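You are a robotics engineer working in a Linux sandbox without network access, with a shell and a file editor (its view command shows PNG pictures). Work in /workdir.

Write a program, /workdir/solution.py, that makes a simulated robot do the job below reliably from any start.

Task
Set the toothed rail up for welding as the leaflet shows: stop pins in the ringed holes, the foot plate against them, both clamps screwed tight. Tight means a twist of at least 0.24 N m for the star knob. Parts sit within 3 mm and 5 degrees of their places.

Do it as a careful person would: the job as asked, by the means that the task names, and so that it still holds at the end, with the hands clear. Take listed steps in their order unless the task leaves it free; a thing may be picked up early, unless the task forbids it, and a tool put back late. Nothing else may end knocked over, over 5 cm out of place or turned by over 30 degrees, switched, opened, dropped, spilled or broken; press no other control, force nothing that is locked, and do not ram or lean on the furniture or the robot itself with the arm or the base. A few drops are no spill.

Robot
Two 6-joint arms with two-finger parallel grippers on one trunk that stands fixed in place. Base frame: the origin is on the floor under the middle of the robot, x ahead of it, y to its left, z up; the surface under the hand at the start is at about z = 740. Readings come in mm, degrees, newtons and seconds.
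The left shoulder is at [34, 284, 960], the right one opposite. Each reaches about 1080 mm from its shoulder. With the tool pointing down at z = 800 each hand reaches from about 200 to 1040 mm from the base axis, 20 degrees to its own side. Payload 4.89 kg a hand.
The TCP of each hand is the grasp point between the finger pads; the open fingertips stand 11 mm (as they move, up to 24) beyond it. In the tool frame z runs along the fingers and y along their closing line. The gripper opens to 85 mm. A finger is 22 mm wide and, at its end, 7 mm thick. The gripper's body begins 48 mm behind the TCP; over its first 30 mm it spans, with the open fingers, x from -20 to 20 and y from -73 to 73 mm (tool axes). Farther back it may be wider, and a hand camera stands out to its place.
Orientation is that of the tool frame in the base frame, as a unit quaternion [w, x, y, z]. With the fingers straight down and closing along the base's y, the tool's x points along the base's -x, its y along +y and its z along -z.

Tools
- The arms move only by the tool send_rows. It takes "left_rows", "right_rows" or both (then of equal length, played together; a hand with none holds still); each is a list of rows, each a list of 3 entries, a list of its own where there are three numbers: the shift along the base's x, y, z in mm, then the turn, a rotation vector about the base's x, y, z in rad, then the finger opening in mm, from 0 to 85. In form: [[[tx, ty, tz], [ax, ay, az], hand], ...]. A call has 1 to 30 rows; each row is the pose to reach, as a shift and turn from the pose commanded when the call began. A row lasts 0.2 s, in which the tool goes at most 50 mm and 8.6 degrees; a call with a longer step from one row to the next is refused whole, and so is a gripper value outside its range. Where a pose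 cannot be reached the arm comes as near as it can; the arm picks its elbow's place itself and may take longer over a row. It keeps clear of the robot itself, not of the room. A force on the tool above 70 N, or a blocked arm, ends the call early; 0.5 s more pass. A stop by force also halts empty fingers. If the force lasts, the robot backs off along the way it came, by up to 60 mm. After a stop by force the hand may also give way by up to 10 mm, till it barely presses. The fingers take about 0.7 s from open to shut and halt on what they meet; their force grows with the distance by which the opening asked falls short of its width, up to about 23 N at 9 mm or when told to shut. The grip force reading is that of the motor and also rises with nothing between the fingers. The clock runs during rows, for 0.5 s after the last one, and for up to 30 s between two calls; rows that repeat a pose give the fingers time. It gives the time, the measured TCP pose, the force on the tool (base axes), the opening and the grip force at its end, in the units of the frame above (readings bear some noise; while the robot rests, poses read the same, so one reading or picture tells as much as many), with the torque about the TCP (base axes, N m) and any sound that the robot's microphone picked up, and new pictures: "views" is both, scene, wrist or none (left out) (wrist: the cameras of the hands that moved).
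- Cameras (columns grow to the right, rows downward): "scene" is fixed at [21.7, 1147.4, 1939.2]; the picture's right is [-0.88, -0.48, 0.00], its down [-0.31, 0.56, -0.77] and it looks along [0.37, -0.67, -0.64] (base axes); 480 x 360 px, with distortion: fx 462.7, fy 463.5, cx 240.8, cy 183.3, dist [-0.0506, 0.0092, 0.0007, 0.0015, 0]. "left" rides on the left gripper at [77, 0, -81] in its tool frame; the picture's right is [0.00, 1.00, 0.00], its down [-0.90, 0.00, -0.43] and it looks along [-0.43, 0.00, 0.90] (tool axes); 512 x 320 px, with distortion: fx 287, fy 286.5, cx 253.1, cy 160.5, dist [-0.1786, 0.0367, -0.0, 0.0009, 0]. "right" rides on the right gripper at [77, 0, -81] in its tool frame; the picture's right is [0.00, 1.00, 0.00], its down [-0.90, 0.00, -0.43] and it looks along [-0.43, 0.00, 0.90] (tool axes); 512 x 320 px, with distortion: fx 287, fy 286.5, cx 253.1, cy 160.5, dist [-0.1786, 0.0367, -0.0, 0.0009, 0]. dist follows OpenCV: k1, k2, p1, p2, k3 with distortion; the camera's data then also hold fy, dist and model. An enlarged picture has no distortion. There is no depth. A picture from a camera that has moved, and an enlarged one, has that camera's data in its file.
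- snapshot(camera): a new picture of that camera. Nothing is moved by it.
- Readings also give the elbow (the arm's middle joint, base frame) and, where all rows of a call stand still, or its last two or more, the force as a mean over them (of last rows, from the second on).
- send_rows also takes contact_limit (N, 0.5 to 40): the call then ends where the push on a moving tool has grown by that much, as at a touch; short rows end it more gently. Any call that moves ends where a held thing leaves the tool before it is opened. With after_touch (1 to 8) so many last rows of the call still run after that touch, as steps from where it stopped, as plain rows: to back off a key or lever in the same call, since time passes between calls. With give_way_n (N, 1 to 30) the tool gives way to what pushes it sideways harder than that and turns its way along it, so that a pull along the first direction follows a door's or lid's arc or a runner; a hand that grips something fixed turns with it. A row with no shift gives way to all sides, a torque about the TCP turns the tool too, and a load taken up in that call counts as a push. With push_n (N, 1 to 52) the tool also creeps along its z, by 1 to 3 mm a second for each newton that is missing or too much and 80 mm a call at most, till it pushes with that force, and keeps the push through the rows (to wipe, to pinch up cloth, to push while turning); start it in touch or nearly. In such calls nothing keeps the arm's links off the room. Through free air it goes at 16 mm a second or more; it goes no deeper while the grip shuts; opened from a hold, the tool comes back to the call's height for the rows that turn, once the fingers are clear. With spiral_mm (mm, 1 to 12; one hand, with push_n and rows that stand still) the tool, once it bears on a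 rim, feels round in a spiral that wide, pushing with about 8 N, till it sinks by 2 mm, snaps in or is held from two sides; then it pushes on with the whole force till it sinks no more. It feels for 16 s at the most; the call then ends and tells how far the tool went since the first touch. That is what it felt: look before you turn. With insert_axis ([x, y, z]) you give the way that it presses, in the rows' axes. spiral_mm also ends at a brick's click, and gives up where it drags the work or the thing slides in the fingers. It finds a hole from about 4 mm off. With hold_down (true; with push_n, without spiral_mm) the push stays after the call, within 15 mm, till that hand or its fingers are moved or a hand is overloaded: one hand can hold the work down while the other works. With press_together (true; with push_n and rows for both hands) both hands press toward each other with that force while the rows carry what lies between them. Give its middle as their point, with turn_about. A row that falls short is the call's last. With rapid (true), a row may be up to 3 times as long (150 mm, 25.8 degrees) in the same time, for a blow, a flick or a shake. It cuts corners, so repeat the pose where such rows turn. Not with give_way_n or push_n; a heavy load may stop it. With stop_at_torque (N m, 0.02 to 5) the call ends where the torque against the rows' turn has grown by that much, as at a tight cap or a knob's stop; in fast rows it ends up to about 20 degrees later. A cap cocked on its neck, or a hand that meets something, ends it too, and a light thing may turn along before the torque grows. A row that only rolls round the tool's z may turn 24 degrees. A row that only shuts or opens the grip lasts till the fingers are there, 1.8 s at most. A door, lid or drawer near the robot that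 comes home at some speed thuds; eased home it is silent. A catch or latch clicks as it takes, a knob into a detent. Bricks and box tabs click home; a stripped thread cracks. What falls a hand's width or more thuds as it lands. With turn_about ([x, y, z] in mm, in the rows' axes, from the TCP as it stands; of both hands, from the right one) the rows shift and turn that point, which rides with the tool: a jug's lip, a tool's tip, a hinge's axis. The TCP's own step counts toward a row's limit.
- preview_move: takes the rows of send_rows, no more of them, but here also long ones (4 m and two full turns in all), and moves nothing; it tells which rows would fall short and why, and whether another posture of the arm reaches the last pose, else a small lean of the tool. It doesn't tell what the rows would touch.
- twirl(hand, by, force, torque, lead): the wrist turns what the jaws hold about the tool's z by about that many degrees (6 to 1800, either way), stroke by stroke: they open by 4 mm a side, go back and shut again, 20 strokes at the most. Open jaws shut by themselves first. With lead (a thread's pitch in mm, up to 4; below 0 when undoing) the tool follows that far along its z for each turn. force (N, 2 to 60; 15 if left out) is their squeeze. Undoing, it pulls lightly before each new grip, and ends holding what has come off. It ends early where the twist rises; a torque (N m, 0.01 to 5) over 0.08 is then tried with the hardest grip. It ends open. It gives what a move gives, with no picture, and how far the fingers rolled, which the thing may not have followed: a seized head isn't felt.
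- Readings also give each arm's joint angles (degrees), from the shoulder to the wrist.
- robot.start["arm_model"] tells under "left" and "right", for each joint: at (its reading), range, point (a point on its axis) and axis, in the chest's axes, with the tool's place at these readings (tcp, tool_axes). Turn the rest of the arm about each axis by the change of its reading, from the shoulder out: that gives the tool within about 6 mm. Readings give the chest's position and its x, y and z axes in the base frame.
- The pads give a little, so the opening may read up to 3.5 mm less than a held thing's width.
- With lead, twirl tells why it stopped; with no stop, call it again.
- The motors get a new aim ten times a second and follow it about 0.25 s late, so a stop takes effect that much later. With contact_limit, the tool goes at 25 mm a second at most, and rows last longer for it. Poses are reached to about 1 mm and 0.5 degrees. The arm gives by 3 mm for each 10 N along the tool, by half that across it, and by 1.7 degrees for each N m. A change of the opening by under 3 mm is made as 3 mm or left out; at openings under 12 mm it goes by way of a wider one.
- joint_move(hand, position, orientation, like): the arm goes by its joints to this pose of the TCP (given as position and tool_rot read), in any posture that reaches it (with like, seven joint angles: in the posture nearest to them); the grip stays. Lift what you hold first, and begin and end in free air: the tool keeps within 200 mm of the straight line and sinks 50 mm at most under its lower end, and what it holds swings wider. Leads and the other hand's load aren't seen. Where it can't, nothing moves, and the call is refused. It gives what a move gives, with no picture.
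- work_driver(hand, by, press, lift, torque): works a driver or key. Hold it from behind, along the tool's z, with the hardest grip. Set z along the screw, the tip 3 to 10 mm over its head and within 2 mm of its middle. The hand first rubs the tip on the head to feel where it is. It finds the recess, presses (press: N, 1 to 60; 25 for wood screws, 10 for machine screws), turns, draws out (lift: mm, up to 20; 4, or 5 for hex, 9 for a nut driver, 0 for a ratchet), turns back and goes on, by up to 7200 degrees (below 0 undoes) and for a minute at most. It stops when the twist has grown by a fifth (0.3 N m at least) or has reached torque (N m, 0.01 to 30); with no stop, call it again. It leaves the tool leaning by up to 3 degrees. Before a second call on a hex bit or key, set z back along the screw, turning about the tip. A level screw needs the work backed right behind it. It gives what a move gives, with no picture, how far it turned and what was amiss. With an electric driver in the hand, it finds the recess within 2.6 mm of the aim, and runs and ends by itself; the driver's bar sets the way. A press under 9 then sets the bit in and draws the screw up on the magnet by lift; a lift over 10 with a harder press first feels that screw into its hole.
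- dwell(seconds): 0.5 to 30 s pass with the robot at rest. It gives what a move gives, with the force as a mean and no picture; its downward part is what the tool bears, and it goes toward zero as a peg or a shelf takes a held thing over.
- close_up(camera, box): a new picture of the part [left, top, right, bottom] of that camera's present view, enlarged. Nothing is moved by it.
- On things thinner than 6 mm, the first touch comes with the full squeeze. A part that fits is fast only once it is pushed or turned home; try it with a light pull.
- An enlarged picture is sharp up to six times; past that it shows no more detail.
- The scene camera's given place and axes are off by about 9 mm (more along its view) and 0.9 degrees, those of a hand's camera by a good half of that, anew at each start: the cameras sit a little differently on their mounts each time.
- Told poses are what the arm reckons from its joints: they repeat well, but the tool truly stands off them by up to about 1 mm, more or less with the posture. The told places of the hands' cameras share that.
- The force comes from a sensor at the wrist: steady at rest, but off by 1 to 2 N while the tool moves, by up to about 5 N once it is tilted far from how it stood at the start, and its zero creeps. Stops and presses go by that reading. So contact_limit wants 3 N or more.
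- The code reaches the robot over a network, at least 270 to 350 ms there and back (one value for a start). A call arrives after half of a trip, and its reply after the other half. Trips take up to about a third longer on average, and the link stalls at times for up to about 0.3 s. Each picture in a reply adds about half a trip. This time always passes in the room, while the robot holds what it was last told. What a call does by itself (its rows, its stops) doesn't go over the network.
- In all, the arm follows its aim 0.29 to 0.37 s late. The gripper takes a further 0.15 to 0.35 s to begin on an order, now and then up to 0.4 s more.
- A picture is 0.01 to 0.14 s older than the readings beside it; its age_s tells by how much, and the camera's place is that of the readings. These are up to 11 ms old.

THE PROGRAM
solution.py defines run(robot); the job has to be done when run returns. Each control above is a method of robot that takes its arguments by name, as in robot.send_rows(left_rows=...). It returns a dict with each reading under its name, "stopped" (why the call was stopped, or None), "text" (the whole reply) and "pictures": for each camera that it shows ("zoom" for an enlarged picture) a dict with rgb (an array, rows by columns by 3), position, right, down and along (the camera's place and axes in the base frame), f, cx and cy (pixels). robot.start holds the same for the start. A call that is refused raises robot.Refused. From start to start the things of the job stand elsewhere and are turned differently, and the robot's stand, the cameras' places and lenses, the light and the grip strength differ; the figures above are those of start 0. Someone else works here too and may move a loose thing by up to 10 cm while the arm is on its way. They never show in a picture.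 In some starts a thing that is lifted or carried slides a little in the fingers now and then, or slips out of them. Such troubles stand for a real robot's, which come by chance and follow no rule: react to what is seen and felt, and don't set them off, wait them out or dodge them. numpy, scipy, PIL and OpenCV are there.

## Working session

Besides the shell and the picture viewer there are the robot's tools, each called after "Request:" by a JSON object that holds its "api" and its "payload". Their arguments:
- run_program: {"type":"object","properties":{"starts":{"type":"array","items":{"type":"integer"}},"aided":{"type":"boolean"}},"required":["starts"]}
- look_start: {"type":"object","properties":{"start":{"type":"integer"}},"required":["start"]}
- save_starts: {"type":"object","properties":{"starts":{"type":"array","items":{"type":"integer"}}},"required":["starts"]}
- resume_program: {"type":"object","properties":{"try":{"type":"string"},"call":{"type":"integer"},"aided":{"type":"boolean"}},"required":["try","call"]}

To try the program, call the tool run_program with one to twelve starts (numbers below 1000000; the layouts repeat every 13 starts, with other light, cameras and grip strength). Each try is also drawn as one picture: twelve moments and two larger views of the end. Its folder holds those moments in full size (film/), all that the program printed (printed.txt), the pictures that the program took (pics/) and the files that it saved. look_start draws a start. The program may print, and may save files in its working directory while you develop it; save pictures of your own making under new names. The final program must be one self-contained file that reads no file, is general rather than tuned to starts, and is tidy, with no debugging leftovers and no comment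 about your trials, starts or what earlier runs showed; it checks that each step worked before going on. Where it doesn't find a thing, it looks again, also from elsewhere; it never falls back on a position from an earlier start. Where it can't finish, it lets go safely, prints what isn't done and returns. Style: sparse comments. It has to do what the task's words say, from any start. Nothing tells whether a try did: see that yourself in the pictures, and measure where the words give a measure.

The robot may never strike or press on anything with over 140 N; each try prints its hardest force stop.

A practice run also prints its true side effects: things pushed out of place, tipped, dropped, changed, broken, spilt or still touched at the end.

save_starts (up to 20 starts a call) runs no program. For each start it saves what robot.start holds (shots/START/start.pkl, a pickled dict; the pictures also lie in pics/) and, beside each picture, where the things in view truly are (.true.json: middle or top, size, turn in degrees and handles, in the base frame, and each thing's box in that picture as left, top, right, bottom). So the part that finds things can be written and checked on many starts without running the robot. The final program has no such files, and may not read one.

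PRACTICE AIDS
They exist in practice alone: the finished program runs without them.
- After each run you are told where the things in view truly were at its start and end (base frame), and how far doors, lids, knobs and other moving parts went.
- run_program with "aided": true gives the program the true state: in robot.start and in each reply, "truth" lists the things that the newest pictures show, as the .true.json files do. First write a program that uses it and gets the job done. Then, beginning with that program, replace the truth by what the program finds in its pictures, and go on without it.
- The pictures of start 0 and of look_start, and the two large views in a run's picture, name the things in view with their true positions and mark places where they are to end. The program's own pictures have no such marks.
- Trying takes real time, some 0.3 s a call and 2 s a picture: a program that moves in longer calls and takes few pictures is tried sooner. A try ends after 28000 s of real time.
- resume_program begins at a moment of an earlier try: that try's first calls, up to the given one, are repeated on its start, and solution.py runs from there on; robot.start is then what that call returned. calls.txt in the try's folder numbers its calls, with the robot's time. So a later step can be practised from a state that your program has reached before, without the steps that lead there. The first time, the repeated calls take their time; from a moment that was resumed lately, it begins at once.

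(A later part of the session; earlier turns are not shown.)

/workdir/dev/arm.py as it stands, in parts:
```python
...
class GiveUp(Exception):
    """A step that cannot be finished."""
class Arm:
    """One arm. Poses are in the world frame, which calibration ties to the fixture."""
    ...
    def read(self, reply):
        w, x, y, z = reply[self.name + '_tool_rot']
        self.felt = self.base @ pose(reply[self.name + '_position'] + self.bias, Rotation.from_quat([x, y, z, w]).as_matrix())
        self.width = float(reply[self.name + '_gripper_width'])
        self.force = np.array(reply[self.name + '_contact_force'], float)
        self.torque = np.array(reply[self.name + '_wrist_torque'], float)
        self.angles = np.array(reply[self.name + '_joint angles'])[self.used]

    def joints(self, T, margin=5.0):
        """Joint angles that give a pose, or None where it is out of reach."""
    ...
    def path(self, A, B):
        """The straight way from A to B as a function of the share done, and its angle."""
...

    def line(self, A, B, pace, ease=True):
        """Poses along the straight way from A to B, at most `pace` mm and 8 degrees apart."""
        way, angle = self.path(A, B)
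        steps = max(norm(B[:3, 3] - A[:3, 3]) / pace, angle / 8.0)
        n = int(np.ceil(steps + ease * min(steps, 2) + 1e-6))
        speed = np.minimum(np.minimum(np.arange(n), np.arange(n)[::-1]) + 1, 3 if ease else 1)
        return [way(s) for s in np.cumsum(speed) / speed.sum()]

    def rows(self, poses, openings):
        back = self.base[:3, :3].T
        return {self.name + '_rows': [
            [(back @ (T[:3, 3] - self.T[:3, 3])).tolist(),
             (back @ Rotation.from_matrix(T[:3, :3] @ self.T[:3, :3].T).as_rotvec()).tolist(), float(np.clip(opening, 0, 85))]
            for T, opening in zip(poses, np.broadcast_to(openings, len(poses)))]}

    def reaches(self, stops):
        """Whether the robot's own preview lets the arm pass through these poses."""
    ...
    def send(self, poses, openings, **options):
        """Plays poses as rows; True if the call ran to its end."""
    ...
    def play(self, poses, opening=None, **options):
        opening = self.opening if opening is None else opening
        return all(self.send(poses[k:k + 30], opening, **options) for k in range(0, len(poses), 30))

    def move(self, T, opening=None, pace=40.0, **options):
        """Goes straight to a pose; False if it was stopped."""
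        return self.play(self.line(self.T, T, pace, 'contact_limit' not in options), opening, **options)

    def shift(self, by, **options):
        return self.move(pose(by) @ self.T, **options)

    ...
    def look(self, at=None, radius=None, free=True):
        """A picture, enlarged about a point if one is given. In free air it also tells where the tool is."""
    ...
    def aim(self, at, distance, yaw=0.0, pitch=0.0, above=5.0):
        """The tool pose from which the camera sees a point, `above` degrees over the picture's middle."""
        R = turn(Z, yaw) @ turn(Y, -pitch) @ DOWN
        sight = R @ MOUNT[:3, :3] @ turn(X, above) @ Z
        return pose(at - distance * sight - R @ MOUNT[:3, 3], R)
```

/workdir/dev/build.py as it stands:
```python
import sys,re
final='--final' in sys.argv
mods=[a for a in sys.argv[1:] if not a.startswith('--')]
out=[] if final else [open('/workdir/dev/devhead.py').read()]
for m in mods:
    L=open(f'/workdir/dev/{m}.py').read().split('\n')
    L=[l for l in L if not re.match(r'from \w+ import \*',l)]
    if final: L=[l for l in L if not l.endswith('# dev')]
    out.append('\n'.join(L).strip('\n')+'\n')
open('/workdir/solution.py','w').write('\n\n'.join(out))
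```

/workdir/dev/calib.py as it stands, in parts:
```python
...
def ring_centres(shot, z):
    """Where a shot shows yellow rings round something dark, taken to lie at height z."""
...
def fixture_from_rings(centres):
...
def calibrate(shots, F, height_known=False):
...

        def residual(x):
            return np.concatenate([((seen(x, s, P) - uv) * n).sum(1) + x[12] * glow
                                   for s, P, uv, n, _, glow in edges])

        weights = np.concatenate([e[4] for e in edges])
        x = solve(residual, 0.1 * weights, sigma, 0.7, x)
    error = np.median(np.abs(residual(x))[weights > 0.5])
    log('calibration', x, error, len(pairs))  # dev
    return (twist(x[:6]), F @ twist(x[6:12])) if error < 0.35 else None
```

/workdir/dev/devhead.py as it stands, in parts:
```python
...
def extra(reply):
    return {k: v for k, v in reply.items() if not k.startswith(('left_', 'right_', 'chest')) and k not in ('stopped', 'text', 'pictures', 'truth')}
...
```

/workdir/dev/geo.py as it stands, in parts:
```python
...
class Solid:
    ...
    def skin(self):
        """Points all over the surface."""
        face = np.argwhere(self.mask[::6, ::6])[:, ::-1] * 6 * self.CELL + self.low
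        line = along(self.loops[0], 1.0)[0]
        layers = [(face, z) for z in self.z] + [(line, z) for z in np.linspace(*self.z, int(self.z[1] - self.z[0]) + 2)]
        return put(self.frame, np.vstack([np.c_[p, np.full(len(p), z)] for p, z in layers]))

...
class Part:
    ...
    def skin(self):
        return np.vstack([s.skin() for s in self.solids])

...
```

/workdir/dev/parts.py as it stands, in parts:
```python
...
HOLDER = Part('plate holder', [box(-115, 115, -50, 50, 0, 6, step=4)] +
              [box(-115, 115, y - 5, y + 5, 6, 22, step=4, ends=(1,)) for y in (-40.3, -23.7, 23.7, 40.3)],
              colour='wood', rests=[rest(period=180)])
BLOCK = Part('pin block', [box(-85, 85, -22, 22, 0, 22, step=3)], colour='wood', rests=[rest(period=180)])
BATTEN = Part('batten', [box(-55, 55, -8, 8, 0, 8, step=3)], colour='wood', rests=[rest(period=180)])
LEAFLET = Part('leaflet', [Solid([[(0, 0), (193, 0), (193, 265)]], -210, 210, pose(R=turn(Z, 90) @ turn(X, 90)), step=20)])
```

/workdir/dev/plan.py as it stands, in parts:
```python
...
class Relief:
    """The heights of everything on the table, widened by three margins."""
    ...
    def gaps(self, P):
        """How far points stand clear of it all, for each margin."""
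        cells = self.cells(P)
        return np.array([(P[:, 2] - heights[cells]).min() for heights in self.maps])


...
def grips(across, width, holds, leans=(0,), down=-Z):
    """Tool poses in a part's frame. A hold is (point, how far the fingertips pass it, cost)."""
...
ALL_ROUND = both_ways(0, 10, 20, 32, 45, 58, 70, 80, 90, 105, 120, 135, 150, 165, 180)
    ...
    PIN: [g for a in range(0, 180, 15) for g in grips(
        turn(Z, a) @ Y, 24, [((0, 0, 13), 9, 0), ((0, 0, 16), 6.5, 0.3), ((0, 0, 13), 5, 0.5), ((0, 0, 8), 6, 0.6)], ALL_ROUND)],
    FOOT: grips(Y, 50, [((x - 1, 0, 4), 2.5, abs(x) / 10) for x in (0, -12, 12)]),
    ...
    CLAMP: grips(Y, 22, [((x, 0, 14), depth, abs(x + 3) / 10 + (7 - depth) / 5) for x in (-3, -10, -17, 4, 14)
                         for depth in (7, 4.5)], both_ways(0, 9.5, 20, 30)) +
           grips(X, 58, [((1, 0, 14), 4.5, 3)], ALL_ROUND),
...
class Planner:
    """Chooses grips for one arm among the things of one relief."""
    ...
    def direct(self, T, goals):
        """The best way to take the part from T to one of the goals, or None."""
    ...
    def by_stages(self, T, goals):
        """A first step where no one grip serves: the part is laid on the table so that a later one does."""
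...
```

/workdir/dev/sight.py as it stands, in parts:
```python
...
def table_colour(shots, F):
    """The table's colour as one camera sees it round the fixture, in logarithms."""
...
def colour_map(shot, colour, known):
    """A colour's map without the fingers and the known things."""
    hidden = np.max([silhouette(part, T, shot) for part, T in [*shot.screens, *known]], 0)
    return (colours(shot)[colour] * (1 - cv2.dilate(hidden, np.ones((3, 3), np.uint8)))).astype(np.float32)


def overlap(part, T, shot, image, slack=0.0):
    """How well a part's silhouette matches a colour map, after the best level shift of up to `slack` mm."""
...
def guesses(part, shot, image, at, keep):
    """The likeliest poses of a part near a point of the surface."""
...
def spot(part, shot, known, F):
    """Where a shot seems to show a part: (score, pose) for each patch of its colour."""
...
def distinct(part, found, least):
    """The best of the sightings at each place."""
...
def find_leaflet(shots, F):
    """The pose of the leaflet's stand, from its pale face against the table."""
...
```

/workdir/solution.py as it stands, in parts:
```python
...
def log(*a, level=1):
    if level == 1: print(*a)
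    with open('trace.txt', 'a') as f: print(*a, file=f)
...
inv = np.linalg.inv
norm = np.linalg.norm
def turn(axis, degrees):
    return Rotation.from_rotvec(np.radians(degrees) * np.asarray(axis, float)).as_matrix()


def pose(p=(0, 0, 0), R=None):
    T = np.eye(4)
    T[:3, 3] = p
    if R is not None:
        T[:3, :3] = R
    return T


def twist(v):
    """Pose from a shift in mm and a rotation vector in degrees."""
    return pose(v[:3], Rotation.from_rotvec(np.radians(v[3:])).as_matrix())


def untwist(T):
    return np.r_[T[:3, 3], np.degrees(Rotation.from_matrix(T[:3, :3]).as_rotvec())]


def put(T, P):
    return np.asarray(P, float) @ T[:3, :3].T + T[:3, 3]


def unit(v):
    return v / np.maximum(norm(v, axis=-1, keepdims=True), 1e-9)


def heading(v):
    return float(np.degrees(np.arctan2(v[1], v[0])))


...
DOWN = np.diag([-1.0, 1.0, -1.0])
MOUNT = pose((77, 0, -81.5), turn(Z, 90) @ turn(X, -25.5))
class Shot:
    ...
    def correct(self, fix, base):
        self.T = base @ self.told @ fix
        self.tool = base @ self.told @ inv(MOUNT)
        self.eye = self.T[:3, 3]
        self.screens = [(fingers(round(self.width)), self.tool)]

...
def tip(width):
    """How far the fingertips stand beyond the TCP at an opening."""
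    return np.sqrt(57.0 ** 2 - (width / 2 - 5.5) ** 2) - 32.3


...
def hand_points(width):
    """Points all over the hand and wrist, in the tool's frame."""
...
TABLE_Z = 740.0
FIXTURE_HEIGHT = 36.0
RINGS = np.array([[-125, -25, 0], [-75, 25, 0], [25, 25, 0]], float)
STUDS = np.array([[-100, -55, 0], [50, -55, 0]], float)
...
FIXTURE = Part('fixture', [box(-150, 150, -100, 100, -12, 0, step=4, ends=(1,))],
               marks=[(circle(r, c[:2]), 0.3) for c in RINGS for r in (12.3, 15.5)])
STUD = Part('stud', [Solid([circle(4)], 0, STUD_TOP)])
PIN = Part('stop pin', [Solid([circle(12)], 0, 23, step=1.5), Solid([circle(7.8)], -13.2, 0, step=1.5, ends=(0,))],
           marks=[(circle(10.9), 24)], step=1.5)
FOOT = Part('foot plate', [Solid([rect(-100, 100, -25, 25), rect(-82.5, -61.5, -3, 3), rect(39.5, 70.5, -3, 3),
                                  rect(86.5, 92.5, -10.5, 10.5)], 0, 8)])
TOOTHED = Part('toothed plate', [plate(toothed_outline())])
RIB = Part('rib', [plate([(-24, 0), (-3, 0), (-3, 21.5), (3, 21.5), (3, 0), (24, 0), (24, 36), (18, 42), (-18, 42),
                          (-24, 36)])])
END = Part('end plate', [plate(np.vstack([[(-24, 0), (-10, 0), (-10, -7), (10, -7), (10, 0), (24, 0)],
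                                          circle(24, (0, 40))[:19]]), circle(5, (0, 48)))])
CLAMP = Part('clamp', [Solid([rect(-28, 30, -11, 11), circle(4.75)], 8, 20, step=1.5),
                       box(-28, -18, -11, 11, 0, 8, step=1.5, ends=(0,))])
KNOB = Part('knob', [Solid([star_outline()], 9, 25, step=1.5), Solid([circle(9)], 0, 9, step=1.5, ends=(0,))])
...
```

View /tmp/a.png

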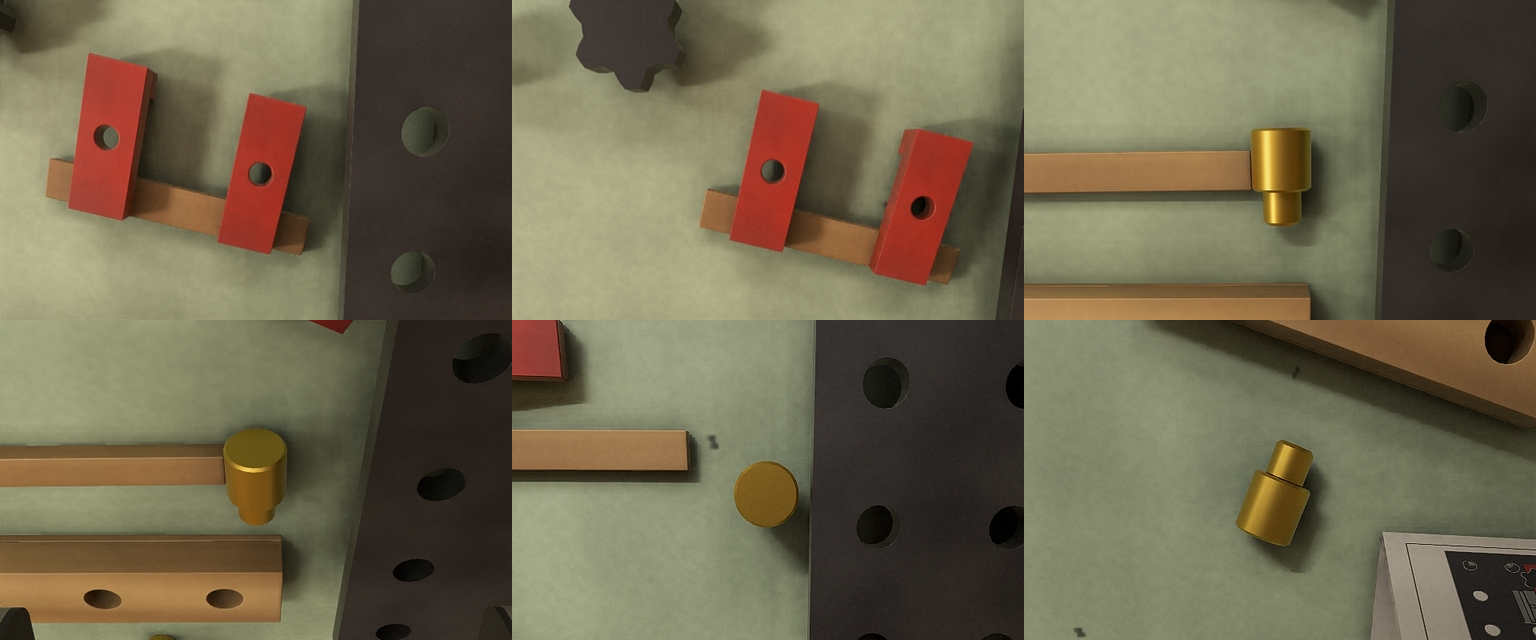

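```bash
cd /workdir/dev; python3 - <<'EOF'
s=open('plan.py').read()
s=s.replace("""        turn(Z, a) @ Y, 24, [((0, 0, 13), 9, 0), ((0, 0, 16), 6.5, 0.3), ((0, 0, 13), 5, 0.5), ((0, 0, 8), 6, 0.6)], ALL_ROUND)],""",
"""        turn(Z, a) @ Y, 24, [((0, 0, 13), 9, 0), ((0, 0, 16), 6.5, 0.3), ((0, 0, 13), 5, 0.5), ((0, 0, 8), 6, 0.6),
                             ((0, 0, 12), 2.5, 4)], ALL_ROUND)] +
         grips(Z, 38, [((0, 0, 5), 7, 2)], ALL_ROUND, X),""")
s=s.replace("for depth in (7, 4.5)]","for depth in (7, 4.5, 3)]")
open('plan.py','w').write(s)
EOF
python3 t6.py 2>&1 | tail -15
cat > job.py <<'EOF'
from plan import *  # dev


class Thing:
    def __init__(self, part, T):
        self.part, self.T, self.placed = part, T, False

    @property
    def centre(self):
        return put(self.T, self.part.middle)


class Bench:
    """What is known of the table, and how to look at it and move over it."""
    CALIBRATION_VIEWS = ((0, 22, 270), (-60, -10, 230), (-120, -8, 270), (0, -12, 210), (120, -8, 240), (60, 0, 280))
    SURVEY_VIEWS = ((190, 150, 5), (130, 330, 0), (-50, 330, -12))

    def __init__(self, robot):
        self.left, self.right = Arm(robot, 'left'), Arm(robot, 'right')
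        self.F, self.things, self.active = None, [], None

    @property
    def table(self):
        return self.F[2, 3] - FIXTURE_HEIGHT

    def items(self, *but):
        return [(t.part, t.T) for t in self.things if t not in but]

    def relief(self, *but):
        return Relief(self.items(*but), self.table)

    def park(self, arm):
        home = pose([480, 450 * arm.side, 1060], DOWN)
        if self.things:
            self.travel(arm, home)
        else:
            arm.move(home)

    def use(self, arm):
        if self.active is not arm:
            self.park(self.left if arm is self.right else self.right)
        self.active = arm
        return arm

    def travel(self, arm, T, opening=None, held=None, G=None, relief=None):
        """Goes to a pose over everything in the way; False if it didn't get there."""
        relief = relief or self.relief(held)
        points = np.vstack([hand_points(round(w))[::3] for w in {arm.width, opening or arm.width}])
        if held:
            points = np.vstack([points, put(inv(G), held.part.skin[::5])])
        way, angle = arm.path(arm.T, T)
        length = norm(T[:3, 3] - arm.T[:3, 3]) + 3 * angle
        shares = np.linspace(0, 1, int(length / 12) + 2)
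        need = np.array([max(0, 12 - relief.gaps(put(way(s), points))[2]) for s in shares])
        lift = (need - 0.6 * length * np.abs(shares[:, None] - shares)).max(1)
        start = arm.T
        steps = arm.shares(start, T, 32)
        poses = [pose(np.interp(s, shares, lift) * Z) @ way(s) for s in steps]
        return ((lift[0] < 2 or arm.move(pose(lift[0] * Z) @ start)) and arm.play(poses, opening)
                and (lift[-1] < 0.1 or arm.move(T)))

    def calibrate(self, arm):
        """Finds the camera's mounting error and ties the arm's frame to the fixture."""
        self.use(arm)
        F = self.F
        for x, y in ((690, 0), (600, 0), (780, 0), (690, 150), (690, -150)):
            if F is None:
                arm.move(arm.aim(np.array([x, y, TABLE_Z + FIXTURE_HEIGHT]), 400, 0, -10))
                F = fixture_from_rings(ring_centres(arm.look(), TABLE_Z + FIXTURE_HEIGHT))
        if F is None:
            raise GiveUp('the fixture with its three ringed holes was not found')
        shots = []
        for yaw, pitch, distance in self.CALIBRATION_VIEWS:
            arm.move(arm.aim(put(F, [-45, 0, 0]), distance, yaw, pitch))
            shots.append(arm.look())
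        found = calibrate(shots, F)
        if found is None:
            raise GiveUp(f'the {arm.name} camera could not be calibrated on the fixture')
        F = found[1]
        arm.move(pose(put(F, [0, -50, tip(12) + 8]), DOWN), 12)
        if not arm.shift(-16 * Z, pace=2, contact_limit=4):
            F[2, 3] = arm.look(free=False).tool[2, 3] - tip(arm.width)
            found = calibrate(shots, F, True) or found
        arm.shift(100 * Z, opening=85)
        arm.fix, F = found
        if self.F is None:
            self.F = pose(F[:3, 3], turn(Z, heading(F[:, 0])))
        arm.base = self.F @ inv(F)
        arm.T = arm.base @ arm.T
        for shot in shots:
            shot.correct(arm.fix, arm.base)
        arm.table = table_colour(shots, self.F)

    def survey(self, arm):
        """Wide pictures of one side of the table."""
        self.use(arm)
        shots = []
        for x, y, pitch in self.SURVEY_VIEWS:
            T = arm.aim(np.array([self.F[0, 3] + x, self.F[1, 3] + y * arm.side, self.table]), 400, 0, pitch)
            if self.things:
                self.travel(arm, T, 85)
            else:
                arm.move(T, 85)
            shots.append(arm.look())
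        return shots

    def sightings(self, part, shots, least):
        known = [(t.part, t.T) for t in self.things if t.placed and (t.part is not FIXTURE or part.colour in ('steel', 'dark'))]
        return distinct(part, [f for shot in shots for f in spot(part, shot, known, self.F)], least)

    def add(self, part, T, placed=False):
        self.things.append(Thing(part, T))
        self.things[-1].placed = placed
        return self.things[-1]

    def set_up(self):
        self.calibrate(self.left)
        shots = self.survey(self.left)
        self.calibrate(self.right)
        shots += self.survey(self.right)
        self.add(FIXTURE, self.F, True)
        for stud in STUDS:
            self.add(STUD, self.F @ pose(stud), True)
        leaflet = find_leaflet(shots, self.F)
        if leaflet is not None:
            self.add(LEAFLET, leaflet, True)
        for part, count, least in ((HOLDER, 1, 0.5), (BLOCK, 1, 0.6), (BATTEN, 2, 0.3)):
            for T in self.sightings(part, shots, least)[:count]:
                self.add(part, T, True)
        for part, count in ((PIN, 3), (CLAMP, 2), (KNOB, 2), (FOOT, 1)):
            for T in self.sightings(part, shots, 0.55)[:count]:
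                self.add(part, T)
        for t in self.things[3:]: log('seen', t.part.name, t.centre, level=2)  # dev

    def view(self, arm, at, radius, slant=0.0, azimuths=(0,), distance=None):
        """A close picture of a point, looking about `slant` degrees from the vertical toward one of the azimuths."""
        relief, distance = self.relief(), distance or 190 + 0.6 * radius
        wanted = np.array([turn(Z, a) @ turn(Y, -slant) @ -Z for a in azimuths])
        options = []
        for yaw, pitch, above, more in itertools.product(range(-150, 151, 30), range(-12, 40, 6), (12, 0), (0, 50)):
            T = arm.aim(at, distance + more, yaw, pitch, above)
            miss = np.degrees(np.arccos(np.clip(wanted @ unit(at - put(T, MOUNT[:3, 3])), -1, 1))).min()
            options.append((miss + abs(yaw) / 30 + abs(pitch) / 10 + more / 8, T))
        for _, T in sorted(options, key=lambda o: o[0]):
            if relief.gaps(put(T, hand_points(85)))[2] > 20 and arm.joints(T) is not None and arm.reaches([T]):
                if self.travel(arm, T, 85, relief=relief):
                    return arm.look(at, radius)
        raise GiveUp('there is no place to look from')

    def examine(self, arm, thing):
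        """Measures a loose thing from two sides; False if it isn't where it was thought to be."""
        part, radius = thing.part, thing.part.radius + 40
        others = [(t.part, t.T) for t in self.things if t is not thing and norm(t.centre - thing.centre) < 200 + t.part.radius]
        masks = [(t.part, t.T) for t in self.things if t.placed and t.part.colour in ('grey', part.colour)
                 and (t.part is not FIXTURE or part.colour in ('steel', 'dark'))]
        first = self.view(arm, thing.centre, radius)
        floor = self.F[2, 3] if np.all(np.abs(put(inv(self.F), thing.centre)[:2]) < (150, 100)) else self.table
        found = guesses(part, first, colour_map(first, part.colour, masks), np.r_[thing.centre[:2], floor], 6)
        if found[0][0] < 0.5:
            return False
        thing.T = found[0][1]
        lengthwise = heading(thing.T[:, 2 if part is PIN else 0])
        round_thing = part is KNOB or part is PIN and abs(thing.T[2, 2]) > 0.7
        shots = [first, self.view(arm, thing.centre, radius, 42, (0, 60, -60) if round_thing else (lengthwise + 90, lengthwise - 90))]
        images = [colour_map(s, part.colour, masks) for s in shots]
        fits = []
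        for _, T in found:
            T, quality = fit(part, T, shots, [2.5, 2.5, 0.5, 0.5, 0.5, 5], others)
            fits.append((quality + np.mean([overlap(part, T, s, im)[0] for s, im in zip(shots, images)]), quality, T))
        score, quality, thing.T = max(fits, key=lambda f: f[0])
        log('examined', part.name, untwist(thing.T), np.array([f[:2] for f in fits]).ravel(), [s.id for s in shots], level=2)  # dev
        return quality > 0.3 and score > 0.9

    def read_holder(self, arm):
        """Finds the plates that stand in the holder's grooves."""
        holder = next((t for t in self.things if t.part is HOLDER), None)
        if holder is None:
            return
        across = heading(holder.T[:, 1])
        shots = [self.view(arm, holder.centre, 130, slant, (across, across + 180), 300) for slant in (0, 42)]
        holder.T = fit(HOLDER, holder.T, shots, [4, 4, 0.5, 0.3, 0.3, 3])[0]
        images = [colour_map(s, 'steel', [(FIXTURE, self.F)]) for s in shots]
        self.things = [t for t in self.things if t.placed or t.part not in (TOOTHED, END, RIB)]
        for part, count in ((TOOTHED, 1), (END, 1), (RIB, 2)):
            found, span = [], 115 - part.hull[:, 0].max()
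            others = [(t.part, t.T) for t in self.things if t.part in (HOLDER, TOOTHED, END, RIB)]
            for x, y, yaw in itertools.product(np.arange(-span, span + 1, 16), (-32, 32), (0, 180)[:1 + (part is TOOTHED)]):
                T = holder.T @ pose((x, y, 6 - part.hull[:, 2].min()), turn(Z, yaw))
                if overlap(part, T, shots[1], images[1])[0] > 0.05:
                    T, quality = fit(part, T, shots, [5, 0.5, 0.7, 1, 0.5, 0.4], others, T)
                    if all(norm(put(T, part.middle) - put(U, p.middle)) > 35 for p, U in others if p is not HOLDER):
                        found.append((quality, T))
            log('holder', part.name, np.sort([f[0] for f in found])[::-1][:8], level=2)  # dev
            for T in distinct(part, found, 0.42)[:count - sum(t.part is part for t in self.things)]:
                self.add(part, T)
                log('  ', untwist(inv(holder.T) @ T), level=2)  # dev
EOF
python3 - <<'EOF'
s=open('/workdir/dev/arm.py').read()
i=s.index("    def line(self"); j=s.index("    def rows(self")
s=s[:i]+'''    def shares(self, A, B, pace, ease=True):
        """Steps along the straight way from A to B, at most `pace` mm and 8 degrees apart."""
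        steps = max(norm(B[:3, 3] - A[:3, 3]) / pace, self.path(A, B)[1] / 8.0)
        n = int(np.ceil(steps + ease * min(steps, 2) + 1e-6))
        speed = np.minimum(np.minimum(np.arange(n), np.arange(n)[::-1]) + 1, 3 if ease else 1)
        return np.cumsum(speed) / speed.sum()

'''+s[j:]
s=s.replace("return self.play(self.line(self.T, T, pace, 'contact_limit' not in options), opening, **options)","""way = self.path(self.T, T)[0]
        return self.play([way(s) for s in self.shares(self.T, T, pace, 'contact_limit' not in options)], opening, **options)""")
open('/workdir/dev/arm.py','w').write(s)
EOF
cat > work.py <<'EOF'
from job import *  # dev


class Job(Bench):
    """The leaflet's steps."""

    def take(self, arm, thing, plan):
        """Picks a thing up; gives the tool's pose in the thing's frame, or None."""
        part, grip = thing.part, plan.grip
        if not self.travel(arm, pose(35 * Z) @ thing.T @ grip.G, plan.open_to_take):
            return None
        shot = arm.look(thing.centre, part.radius + 12)
        T, quality = fit(part, thing.T, [shot], [1, 1, 0.1, 0.1, 0.1, 1], self.items(thing))
        log('take', part.name, 'off', untwist(T @ inv(thing.T) @ pose(thing.centre)) - np.r_[thing.centre, 0, 0, 0], 'q %.2f' % quality, shot.id, level=2)  # dev
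        if quality < 0.3:
            return None
        thing.T = T
        arm.move(pose(14 * Z) @ T @ grip.G, pace=15)
        arm.move(T @ grip.G, pace=3, contact_limit=5)
        arm.grip(0)
        shot = arm.look(thing.centre, part.radius + 8, free=False)
        log('gripped', arm.width, arm.force, shot.id, level=2)  # dev
        if not -4.5 < arm.width - grip.width < 2:
            arm.grip(plan.open_to_take)
            arm.shift(40 * Z)
            return None
        G = inv(T) @ shot.tool
        arm.shift(30 * Z, pace=10)
        return self.in_hand(arm, thing, G)

    def in_hand(self, arm, thing, G):
        """Measures how a thing sits in the fingers; None if it is gone."""
        part = thing.part
        shot = arm.look(put(arm.T @ inv(G), part.middle), min(part.radius + 5, 60))
        frame = shot.tool @ pose((tip(arm.width) - 8) * Z)
        T, quality = fit(part, shot.tool @ inv(G), [shot], [1.5, 0.5, 1, 0.3, 2, 0.5], frame=frame)
        log('in hand', untwist(inv(frame) @ T @ G @ pose((tip(arm.width) - 8) * Z)), 'q %.2f' % quality, arm.width, shot.id, level=2)  # dev
        thing.T = T
        return inv(T) @ shot.tool if quality > 0.25 else None

    def seat(self, arm, thing, G, goal, depth):
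        self.travel(arm, pose((depth + 8) * Z) @ goal @ G, held=thing, G=G)
        G = self.in_hand(arm, thing, G)
        if G is None:
            return False
        arm.move(pose((depth + 3) * Z) @ goal @ G, pace=5)
        log('aim', untwist(inv(goal) @ arm.look().tool @ inv(G)), level=2)  # dev
        arm.move(pose(-2 * Z) @ goal @ G, pace=2, contact_limit=4)
        off = untwist(inv(goal) @ arm.look(free=False).tool @ inv(G))
        log('seat', thing.part.name, off)  # dev
        if off[2] > 2.5 and thing.part is not KNOB:
            arm.send([arm.T] * 3, 0, push_n=8, spiral_mm=3, insert_axis=[0, 0, -1])
            off = untwist(inv(goal) @ arm.look(free=False).tool @ inv(G))
            log('spiral', off)  # dev
        thing.T = goal @ twist(off)
        return off[2] < 2.5

    def leave(self, arm, opening):
        arm.grip(opening)
        arm.shift(40 * Z, pace=12)

    def install(self, arm, part, goals, depth):
        self.use(arm)
        for attempt in range(5):
            loose = [t for t in self.things if t.part is part and not t.placed]
            if not loose:
                raise GiveUp(f'no {part.name} was found')
            thing = min(loose, key=lambda t: norm(t.centre - goals[0][:3, 3]))
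            if part not in (TOOTHED, END, RIB) and not self.examine(arm, thing):
                raise GiveUp(f'{part.name} is not there')
            planner = Planner(arm, part, self.relief(thing))
            plan = planner.direct(thing.T, goals)
            last = plan is not None
            plan = plan or planner.by_stages(thing.T, goals)
            if plan is None:
                raise GiveUp(f'no grip for the {part.name}')
            G = self.take(arm, thing, plan)
            if G is None:
                raise GiveUp(f'{part.name} not taken')
            done = self.seat(arm, thing, G, plan.goal, depth if last else 3)
            if part is KNOB:
                return thing, plan
            if part is FOOT:
                arm.shift(0.5 * Z)
                arm.shift(-4 * self.F[:3, 0], pace=1, contact_limit=5)
                arm.shift(4 * self.F[:3, 1], pace=1, contact_limit=5)
            self.leave(arm, plan.open_to_leave)
            if not done:
                raise GiveUp(f'{part.name} not seated')
            if last:
                thing.placed = True
                return thing
        raise GiveUp('too many')

    def measure(self, arm, thing, sigma):
        shots = [self.view(arm, thing.centre, thing.part.radius + 10, s, a) for s, a in ((0, (0,)), (35, (0,)))]
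        thing.T, quality = fit(thing.part, thing.T, shots, sigma, self.items(thing))
        log('measured', thing.part.name, untwist(inv(self.F) @ thing.T), 'q %.2f' % quality, [s.id for s in shots])  # dev

    def work(self):
        self.set_up()
        F, L, R = self.F, self.left, self.right
        for ring in RINGS:
            self.install(R, PIN, [F @ pose(ring, turn(Z, a)) for a in range(0, 360, 15)], 14)
        self.use(L)
        self.read_holder(L)
        foot = self.install(L, FOOT, [F @ pose((-11.5, -13.5, 0))], 25)
        self.measure(L, foot, [2, 2, 0.2, 0.1, 0.1, 1])
        t = self.install(L, TOOTHED, [foot.T @ pose(8 * Z)], 7)
        self.measure(L, t, [1, 1, 1, 1, 1, 1])
        self.measure(L, foot, [2, 2, 0.2, 0.1, 0.1, 1])
        self.install(L, END, [foot.T @ pose((89.5, 0, 8), turn(Z, a)) for a in (90, -90)], 44)
        for x in (-47, 23):
            self.install(L, RIB, [t.T @ pose((x, 0, 0), turn(Z, a)) for a in (90, -90)], 54)
        for stud in STUDS:
            self.install(R, CLAMP, [F @ pose(stud, turn(Z, 90))], 22)
        thing, plan = self.install(R, KNOB, [F @ pose(STUDS[0] + 20 * Z, turn(Z, a)) for a in range(0, 360, 15)], 10)
        for k in range(3):
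            r = R.robot.twirl(hand='right', by=1800, lead=1.25, torque=0.4)
            R.read(r); log(extra(r), r['stopped'], R.felt[:3, 3])
            if r['stopped']: break
        R.T = R.felt
        R.shift(50 * Z)


def run(robot):
    job = Job(robot)
    try:
        job.work()
    except GiveUp as e:
        print('Not done:', e)
EOF
cat > mk.sh <<'EOF'
cd /workdir/dev; python3 build.py geo parts arm calib fitting sight plan job work "$@" && python3 -c "import ast;ast.parse(open('/workdir/solution.py').read())" && wc -l /workdir/solution.py
EOF
sed -i "s/log('calibration', x, error, len(pairs))/log('calibration', x, error, len(pairs), level=2)/" calib.py; sh mk.sh
```

```text
13 stop pin* 0.3(0,0) 12 12 1.2s | stop pin* 0.3(0,0) 12 12 1.0s
14 
15 
16 
17 clamp 4.1(9,0) 8 12 0.4s
18 clamp 5.8(0,0) 5 12 0.3s
19 stop pin 1.5(0,0) 12 12 0.3s
20 
21 
22 stop pin* 2.6(0,0) 12 12 0.8s
23 stop pin 2.8(10,10) 8 12 0.4s | stop pin* 0.4(0,0) 12 12 0.8s
24 
1229 /workdir/solution.py
```

Request:
{"api": "run_program", "payload": {"starts": [8], "aided": true}}

```text
start 8: the program ran to its end; ended at 456 s after 265 calls; force stops 0; side effects: none; picture: runs/010_start8/film.png
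truly, at the start (base frame, mm): stop pin middle [837.0, -164.0, 759.0], turned 116.0 degrees; stop pin middle [905.0, -302.0, 759.0], turned -72.0 degrees; stop pin middle [960.0, -374.0, 759.0], turned 72.0 degrees; slotted foot plate middle [631.0, 294.0, 756.0], turned -90.0 degrees; toothed plate middle [818.0, 345.0, 776.0], turned -82.0 degrees; notched rib middle [743.0, 415.0, 767.0], turned -82.0 degrees; notched rib middle [755.0, 334.0, 767.0], turned -82.0 degrees; round-topped end plate middle [767.0, 253.0, 781.0], turned -82.0 degrees; strap clamp middle [615.0, -226.0, 750.0], turned -69.0 degrees; strap clamp middle [637.0, -282.0, 750.0], turned -69.0 degrees; star knob middle [819.0, -99.0, 752.0], turned 25.0 degrees; star knob middle [662.0, -427.0, 752.0], turned 174.0 degrees; batten middle [646.0, -247.0, 744.0], turned -69.0 degrees; pin block middle [788.0, -270.0, 751.0], turned -90.0 degrees; plate rest middle [631.0, 297.0, 746.0], turned -90.0 degrees; plate holder middle [787.0, 338.0, 751.0], turned -82.0 degrees
truly, at the end (base frame, mm): stop pin middle [668.0, 145.0, 782.0], turned 122.0 degrees; stop pin middle [718.0, 95.0, 782.0], turned -73.0 degrees; stop pin middle [718.0, -5.0, 782.0], turned 72.0 degrees; slotted foot plate middle [681.0, 34.0, 781.0], turned -90.0 degrees; toothed plate middle [681.0, 40.0, 808.0], turned -90.0 degrees; notched rib middle [681.0, 11.0, 806.0], turned -180.0 degrees; notched rib middle [681.0, 81.0, 806.0], turned -180.0 degrees; round-topped end plate middle [681.0, -57.0, 813.0], turned 0.0 degrees; strap clamp middle [615.0, -226.0, 750.0], turned -69.0 degrees; strap clamp middle [639.0, 120.0, 787.0], turned -90.0 degrees; star knob middle [819.0, -99.0, 752.0], turned 25.0 degrees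; plate rest middle [631.0, 297.0, 746.0], turned -90.0 degrees; plate holder middle [787.0, 338.0, 751.0], turned -82.0 degrees; leaflet middle [1008.0, 81.0, 873.0], turned -98.0 degrees; batten middle [646.0, -247.0, 744.0], turned -69.0 degrees; pin block middle [788.0, -270.0, 751.0], turned -90.0 degrees
seat stop pin [ 0.52  0.07  0.36 -0.11 -0.03 -0.05]
seat stop pin [ 0.32  0.27  0.34  0.1   0.12 -0.06]
seat stop pin [ 0.32  0.06  0.3   0.1   0.13 -0.2 ]
seat foot plate [-0.35  0.26 -0.34 -0.12 -0.04 -0.19]
measured foot plate [-13.55 -11.77  -0.13  -0.1   -0.03   0.01] q 0.87 [56, 57]
seat toothed plate [-0.01  0.48 -0.4   0.11  0.4   0.14]
measured toothed plate [-13.75 -11.41   8.26   0.3    0.06   0.15] q 0.74 [64, 65]
measured foot plate [-13.5  -11.89  -0.1   -0.09  -0.03  -0.01] q 0.87 [66, 67]
seat end plate [-0.4  -0.16 -0.49  0.14  0.13 -0.05]
seat rib [-0.19  0.28 -0.19 -0.2   0.16  0.04]
seat rib [ 0.06  0.05 -0.55 -0.02  0.03  0.1 ]
seat clamp [ 0.26 -0.01 -0.16  0.09 -0.07 -0.05]
Not done: no clamp was found
```

```bash
cd /workdir; grep -v "^shot\|^send" runs/010_start8/trace.txt | cut -c1-200
```

```text
calibration [-0.56  0.57  3.55  0.99  0.32 -0.52 -0.65 -6.35 -0.18 -0.02 -0.09  0.41  0.12] 0.10106465534145108 18
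calibration [-0.54  0.57  3.68  1.    0.32 -0.53 -0.01  0.02  0.02 -0.01 -0.02  0.01  0.12] 0.10006347515335211 18
calibration [-2.16 -2.58 -4.6   0.02  0.01  0.39  1.35  0.92  1.03 -0.02 -0.07 -0.02  0.06] 0.09638724563968026 18
calibration [-2.14 -2.57 -4.05  0.07 -0.    0.41 -0.02 -0.01  0.06 -0.01 -0.   -0.03  0.06] 0.1063526077865799 18
leaflet [912.71  98.49 -98.47] 0.996861904932398
seen leaflet [1008.16   84.28  872.18]
seen plate holder [779.87 336.88 750.68]
seen pin block [ 788.4  -270.26  750.68]
seen batten [ 459.95 -195.22  743.68]
seen batten [ 644.66 -246.17  743.68]
seen stop pin [ 841.79 -166.08  757.78]
seen stop pin [ 963.92 -377.49  751.68]
seen stop pin [ 904.2  -302.82  757.78]
seen clamp [ 634.81 -283.36  749.68]
seen star knob [ 820.63 -105.59  752.18]
seen star knob [ 664.03 -430.06  752.18]
seen foot plate [629.5  293.41 755.68]
examined stop pin [ 837.21 -163.76  752.79    0.09   -0.15   -0.05] [1.6  0.68 0.96 0.27 0.53 0.11 0.52 0.13] [22, 23]
take stop pin off [-0.17 -0.26  0.    0.   -0.01  0.01] q 0.73 24
gripped 24.0 [0.5 0.  0.1] 25
in hand [ 0.13  0.34 -0.33  0.02 -0.15 -0.  ] q 0.72 24.0 26
in hand [ 0.15  0.05 -0.16 -0.    0.02 -0.01] q 0.76 24.0 27
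aim [-0.19 -0.07 17.06 -0.12 -0.03 -0.05]
seat stop pin [ 0.52  0.07  0.36 -0.11 -0.03 -0.05]
examined stop pin [ 904.5  -302.24  753.14    0.09   -0.07    0.38] [1.73 0.77 0.95 0.27 0.51 0.11 0.58 0.22] [30, 31]
take stop pin off [ 0.04  0.29 -0.01 -0.   -0.01 -0.01] q 0.69 32
gripped 24.0 [ 0.1 -0.1  0.6] 33
in hand [-0.09 -0.06  0.    0.03 -0.25 -0.01] q 0.70 24.0 34
in hand [ 0.08  0.01 -0.09  0.    0.07 -0.01] q 0.78 24.0 35
aim [-0.23 -0.2  17.51  0.08  0.14 -0.06]
seat stop pin [ 0.32  0.27  0.34  0.1   0.12 -0.06]
examined stop pin [ 959.66 -373.47  753.34    0.07   -0.05    0.36] [1.68 0.73 0.91 0.27 0.61 0.13 0.61 0.24] [38, 39]
take stop pin off [ 0.21  0.2  -0.    0.   -0.01 -0.01] q 0.70 40
gripped 24.0 [ 0.4 -0.5  0.2] 41
in hand [-0.15 -0.03  0.2   0.05 -0.27 -0.  ] q 0.73 24.0 42
in hand [ 0.05 -0.03 -0.04  0.03  0.07 -0.  ] q 0.79 24.0 43
aim [-0.04  0.22 17.17  0.1   0.16 -0.22]
seat stop pin [ 0.32  0.06  0.3   0.1   0.13 -0.2 ]
holder toothed plate [0.79 0.79 0.65 0.53 0.53 0.47 0.47 0.37]
   [ -5.03 -32.11  12.83   0.     0.01 179.92]
holder end plate [0.82 0.82 0.56 0.51 0.51 0.51 0.43 0.4 ]
   [-82.01  32.08  12.95   0.15   0.06  -0.03]
holder rib [0.75 0.75 0.6  0.39 0.35 0.32 0.31 0.31]
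   [-0.11 32.05  6.14  0.24  0.05  0.01]
   [81.85 32.03  6.3   0.15  0.   -0.  ]
examined foot plate [630.14 293.93 751.78  -0.01   0.06 -90.31] [1.69 0.8  1.48 0.59 0.83 0.35 0.81 0.33] [48, 49]
take foot plate off [-0.25  0.12  0.    0.01 -0.    0.07] q 0.80 50
gripped 50.0 [ 0.3 -0.4  2.8] 51
in hand [-0.72 -0.12  0.25 -0.02 -0.   -0.08] q 0.77 50.0 52
in hand [-0.1   0.13 -0.2  -0.03 -0.    0.12] q 0.91 50.0 53
aim [-0.08 -0.58 27.53 -0.25 -0.21 -0.21]
seat foot plate [-0.35  0.26 -0.34 -0.12 -0.04 -0.19]
measured foot plate [-13.55 -11.77  -0.13  -0.1   -0.03   0.01] q 0.87 [56, 57]
take toothed plate off [ 0.22 -0.3   0.   -0.    0.    0.05] q 0.84 58
gripped 4.8 [ 0.1  0.1 -0.3] 59
in hand [-0.28 -0.34  0.01 -0.07  0.32 -0.08] q 0.81 4.8 60
in hand [ 0.18  0.02 -0.06 -0.01  0.05  0.01] q 0.84 4.8 61
aim [ 0.13  0.15 10.18  0.05 -0.07  0.16]
seat toothed plate [-0.01  0.48 -0.4   0.11  0.4   0.14]
measured toothed plate [-13.75 -11.41   8.26   0.3    0.06   0.15] q 0.74 [64, 65]
measured foot plate [-13.5  -11.89  -0.1   -0.09  -0.03  -0.01] q 0.87 [66, 67]
take end plate off [ 0.27 -0.17 -0.01  0.   -0.   -0.07] q 0.69 68
gripped 47.9 [ 0.7 -0.5 -0.1] 69
in hand [-0.33 -0.01  0.11 -0.04 -0.31 -0.04] q 0.70 47.9 70
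in hand [-0.06 -0.02  0.02 -0.05  0.37 -0.07] q 0.54 47.9 71
aim [ 0.24  0.28 46.95  0.34 -0.3  -0.05]
seat end plate [-0.4  -0.16 -0.49  0.14  0.13 -0.05]
take rib off [-0.06  0.01 -0.01  0.   -0.   -0.24] q 0.74 74
gripped 47.9 [ 0.1 -0.2  0.3] 75
in hand [ 0.78  0.11 -0.29  0.05  3.61 -0.07] q 0.63 47.9 76
in hand [-1.37  0.22  0.42 -0.03 -3.8  -0.03] q 0.85 47.9 77
aim [ 0.29  0.47 57.58 -0.18  0.03  0.06]
seat rib [-0.19  0.28 -0.19 -0.2   0.16  0.04]
take rib off [ 0.17  0.07 -0.    0.   -0.   -0.16] q 0.71 80
gripped 47.9 [ 0.1 -0.8  0.1] 81
in hand [-0.22  0.15  0.21  0.01 -0.26 -0.06] q 0.80 47.9 82
in hand [-0.25  0.    0.31  0.03  0.19  0.02] q 0.81 47.9 83
aim [ 0.37  0.02 57.55 -0.01  0.01  0.11]
seat rib [ 0.06  0.05 -0.55 -0.02  0.03  0.1 ]
examined clamp [ 635.22 -282.5   739.58    0.07    0.03   20.52] [1.79 0.89 1.67 0.79 1.25 0.53 1.2  0.48 1.36 0.55 1.22 0.53] [86, 87]
take clamp off [ 0.29  0.02 -0.01  0.   -0.    0.09] q 0.72 88
gripped 21.9 [ 0.  -0.1  0.2] 89
in hand [-0.57  0.37  1.02  0.01  0.84 -0.09] q 0.90 21.9 90
in hand [ 0.19 -0.04  0.24  0.02 -0.81  0.01] q 0.88 21.9 91
aim [-0.06 -0.18 25.43  0.12 -0.06 -0.05]
seat clamp [ 0.26 -0.01 -0.16  0.09 -0.07 -0.05]
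```

View /workdir/runs/010_start8/film.png

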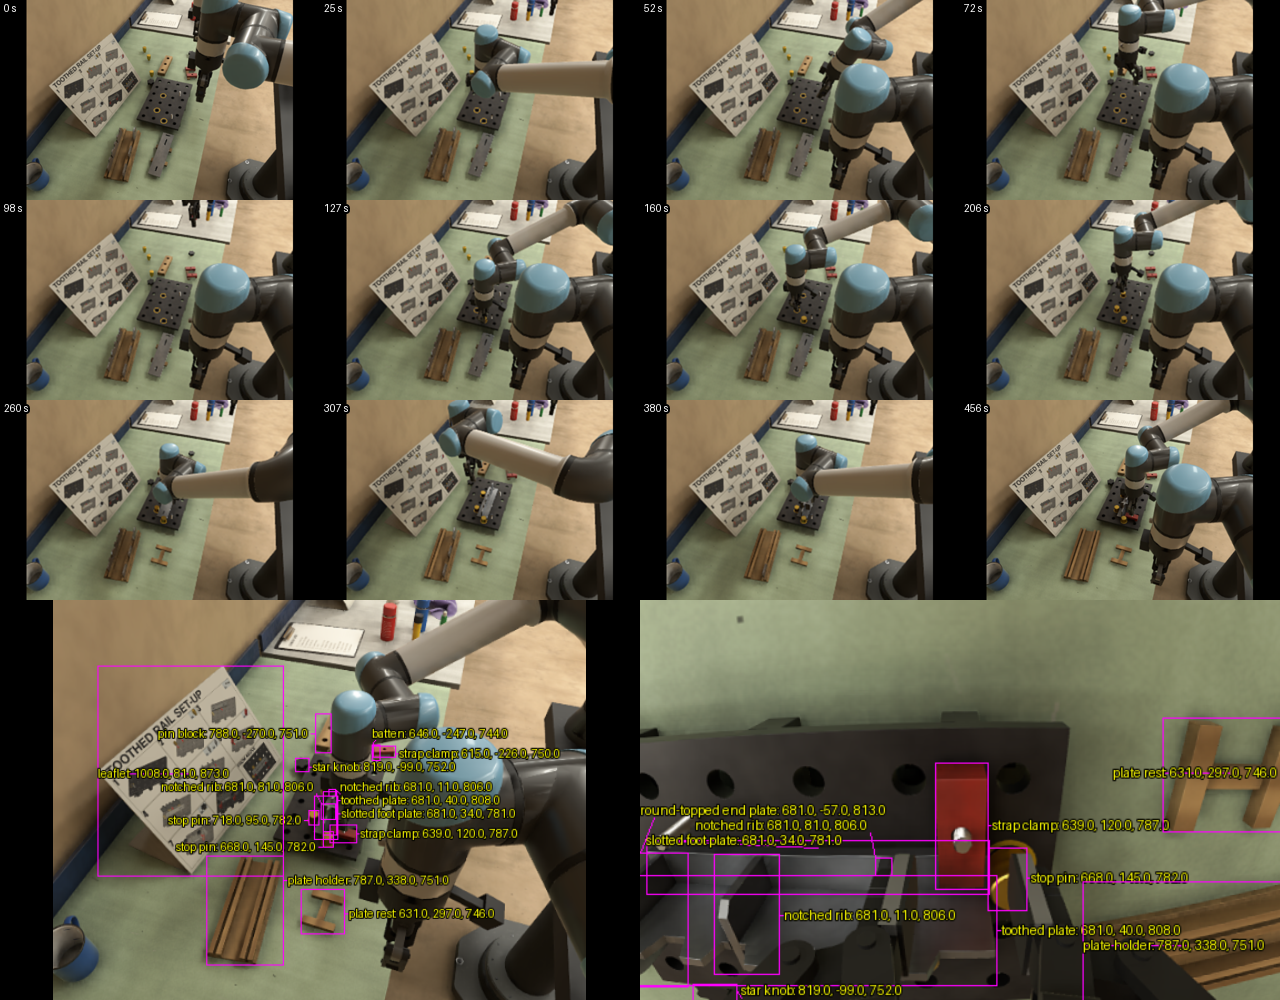

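```bash
cd /workdir/dev; python3 - <<'EOF'
s=open('job.py').read()
s=s.replace("""    def sightings(self, part, shots, least):
        known = [(t.part, t.T) for t in self.things if t.placed and (t.part is not FIXTURE or part.colour in ('steel', 'dark'))]
        return distinct(part, [f for shot in shots for f in spot(part, shot, known, self.F)], least)
""","""    def lookalikes(self, part):
        \"\"\"The settled things whose colour could be taken for this part's.\"\"\"
        greys = {'grey', 'steel', 'dark'}
        return [(t.part, t.T) for t in self.things if t.placed and
                (t.part is LEAFLET or t.part.colour == part.colour or {t.part.colour, part.colour} <= greys)]

    def sightings(self, part, shots, least):
        return distinct(part, [f for shot in shots for f in spot(part, shot, self.lookalikes(part), self.F)], least)
""")
s=s.replace("""        masks = [(t.part, t.T) for t in self.things if t.placed and t.part.colour in ('grey', part.colour)
                 and (t.part is not FIXTURE or part.colour in ('steel', 'dark'))]
""","""        masks = self.lookalikes(part)
""")
open('job.py','w').write(s)
EOF
sh mk.sh
```

```text
1233 /workdir/solution.py
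```

Request:
{"api": "run_program", "payload": {"starts": [8], "aided": true}}

```text
start 8: the program ran to its end; ended at 699 s after 315 calls; force stops 0; side effects: none; picture: runs/011_start8/film.png
truly, at the start (base frame, mm): stop pin middle [837.0, -164.0, 759.0], turned 116.0 degrees; stop pin middle [905.0, -302.0, 759.0], turned -72.0 degrees; stop pin middle [960.0, -374.0, 759.0], turned 72.0 degrees; slotted foot plate middle [631.0, 294.0, 756.0], turned -90.0 degrees; toothed plate middle [818.0, 345.0, 776.0], turned -82.0 degrees; notched rib middle [743.0, 415.0, 767.0], turned -82.0 degrees; notched rib middle [755.0, 334.0, 767.0], turned -82.0 degrees; round-topped end plate middle [767.0, 253.0, 781.0], turned -82.0 degrees; strap clamp middle [615.0, -226.0, 750.0], turned -69.0 degrees; strap clamp middle [637.0, -282.0, 750.0], turned -69.0 degrees; star knob middle [819.0, -99.0, 752.0], turned 25.0 degrees; star knob middle [662.0, -427.0, 752.0], turned 174.0 degrees; batten middle [646.0, -247.0, 744.0], turned -69.0 degrees; pin block middle [788.0, -270.0, 751.0], turned -90.0 degrees; plate rest middle [631.0, 297.0, 746.0], turned -90.0 degrees; plate holder middle [787.0, 338.0, 751.0], turned -82.0 degrees
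truly, at the end (base frame, mm): stop pin middle [668.0, 145.0, 782.0], turned 121.0 degrees; stop pin middle [718.0, 95.0, 782.0], turned -73.0 degrees; stop pin middle [718.0, -5.0, 782.0], turned 72.0 degrees; slotted foot plate middle [681.0, 34.0, 781.0], turned -90.0 degrees; toothed plate middle [681.0, 40.0, 808.0], turned -90.0 degrees; notched rib middle [681.0, 11.0, 806.0], turned -180.0 degrees; notched rib middle [681.0, 81.0, 806.0], turned -180.0 degrees; round-topped end plate middle [681.0, -56.0, 814.0], turned -180.0 degrees; strap clamp middle [639.0, 120.0, 787.0], turned -90.0 degrees; strap clamp middle [639.0, -30.0, 787.0], turned -90.0 degrees; star knob middle [638.0, 120.0, 809.0], turned -17.0 degrees; plate rest middle [631.0, 297.0, 746.0], turned -90.0 degrees; plate holder middle [787.0, 338.0, 751.0], turned -82.0 degrees; leaflet middle [1008.0, 81.0, 873.0], turned -98.0 degrees; batten middle [646.0, -247.0, 744.0], turned -69.0 degrees; pin block middle [788.0, -270.0, 751.0], turned -90.0 degrees
seat stop pin [0.34 0.07 0.24 0.11 0.01 0.02]
seat stop pin [ 0.15  0.22  0.22 -0.25 -0.   -0.28]
seat stop pin [ 0.27  0.33 -0.07  0.15  0.07 -0.16]
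seat foot plate [ 0.41 -0.15 -0.07 -0.19  0.06 -0.09]
measured foot plate [-13.61 -11.86  -0.01  -0.18   0.06   0.01] q 0.88 [56, 57]
seat toothed plate [ 0.5  -0.17  0.48 -0.04 -0.3   0.04]
measured toothed plate [-13.19 -11.87   8.53   0.4   -0.03   0.04] q 0.76 [64, 65]
measured foot plate [-13.61 -12.02   0.02  -0.17   0.06   0.08] q 0.87 [66, 67]
seat end plate [-0.05 -0.41 -0.04  0.06 -0.19  0.15]
seat rib [ 0.47  0.35 -0.22 -0.17  0.    0.14]
seat rib [ 0.37 -0.03 -0.14 -0.31 -0.11  0.01]
seat clamp [ 0.14  0.42 -0.41 -0.15 -0.11 -0.24]
seat clamp [ 0.49  0.04 -0.57  0.13 -0.12  0.05]
seat star knob [-0.36  0.69  8.87 -0.07 -0.31  0.18]
{'clock': 591.7, 'fingers rolled': 1000.0, 'strokes': 7} None [638.08 120.1  835.12]
{'clock': 658.8, 'fingers rolled': 900.0, 'strokes': 6} None [637.48 119.71 832.72]
{'clock': 696.3, 'fingers rolled': 280.0, 'strokes': 4} the twist at the wrist rose to the torque asked for [637.98 120.51 832.82]
```

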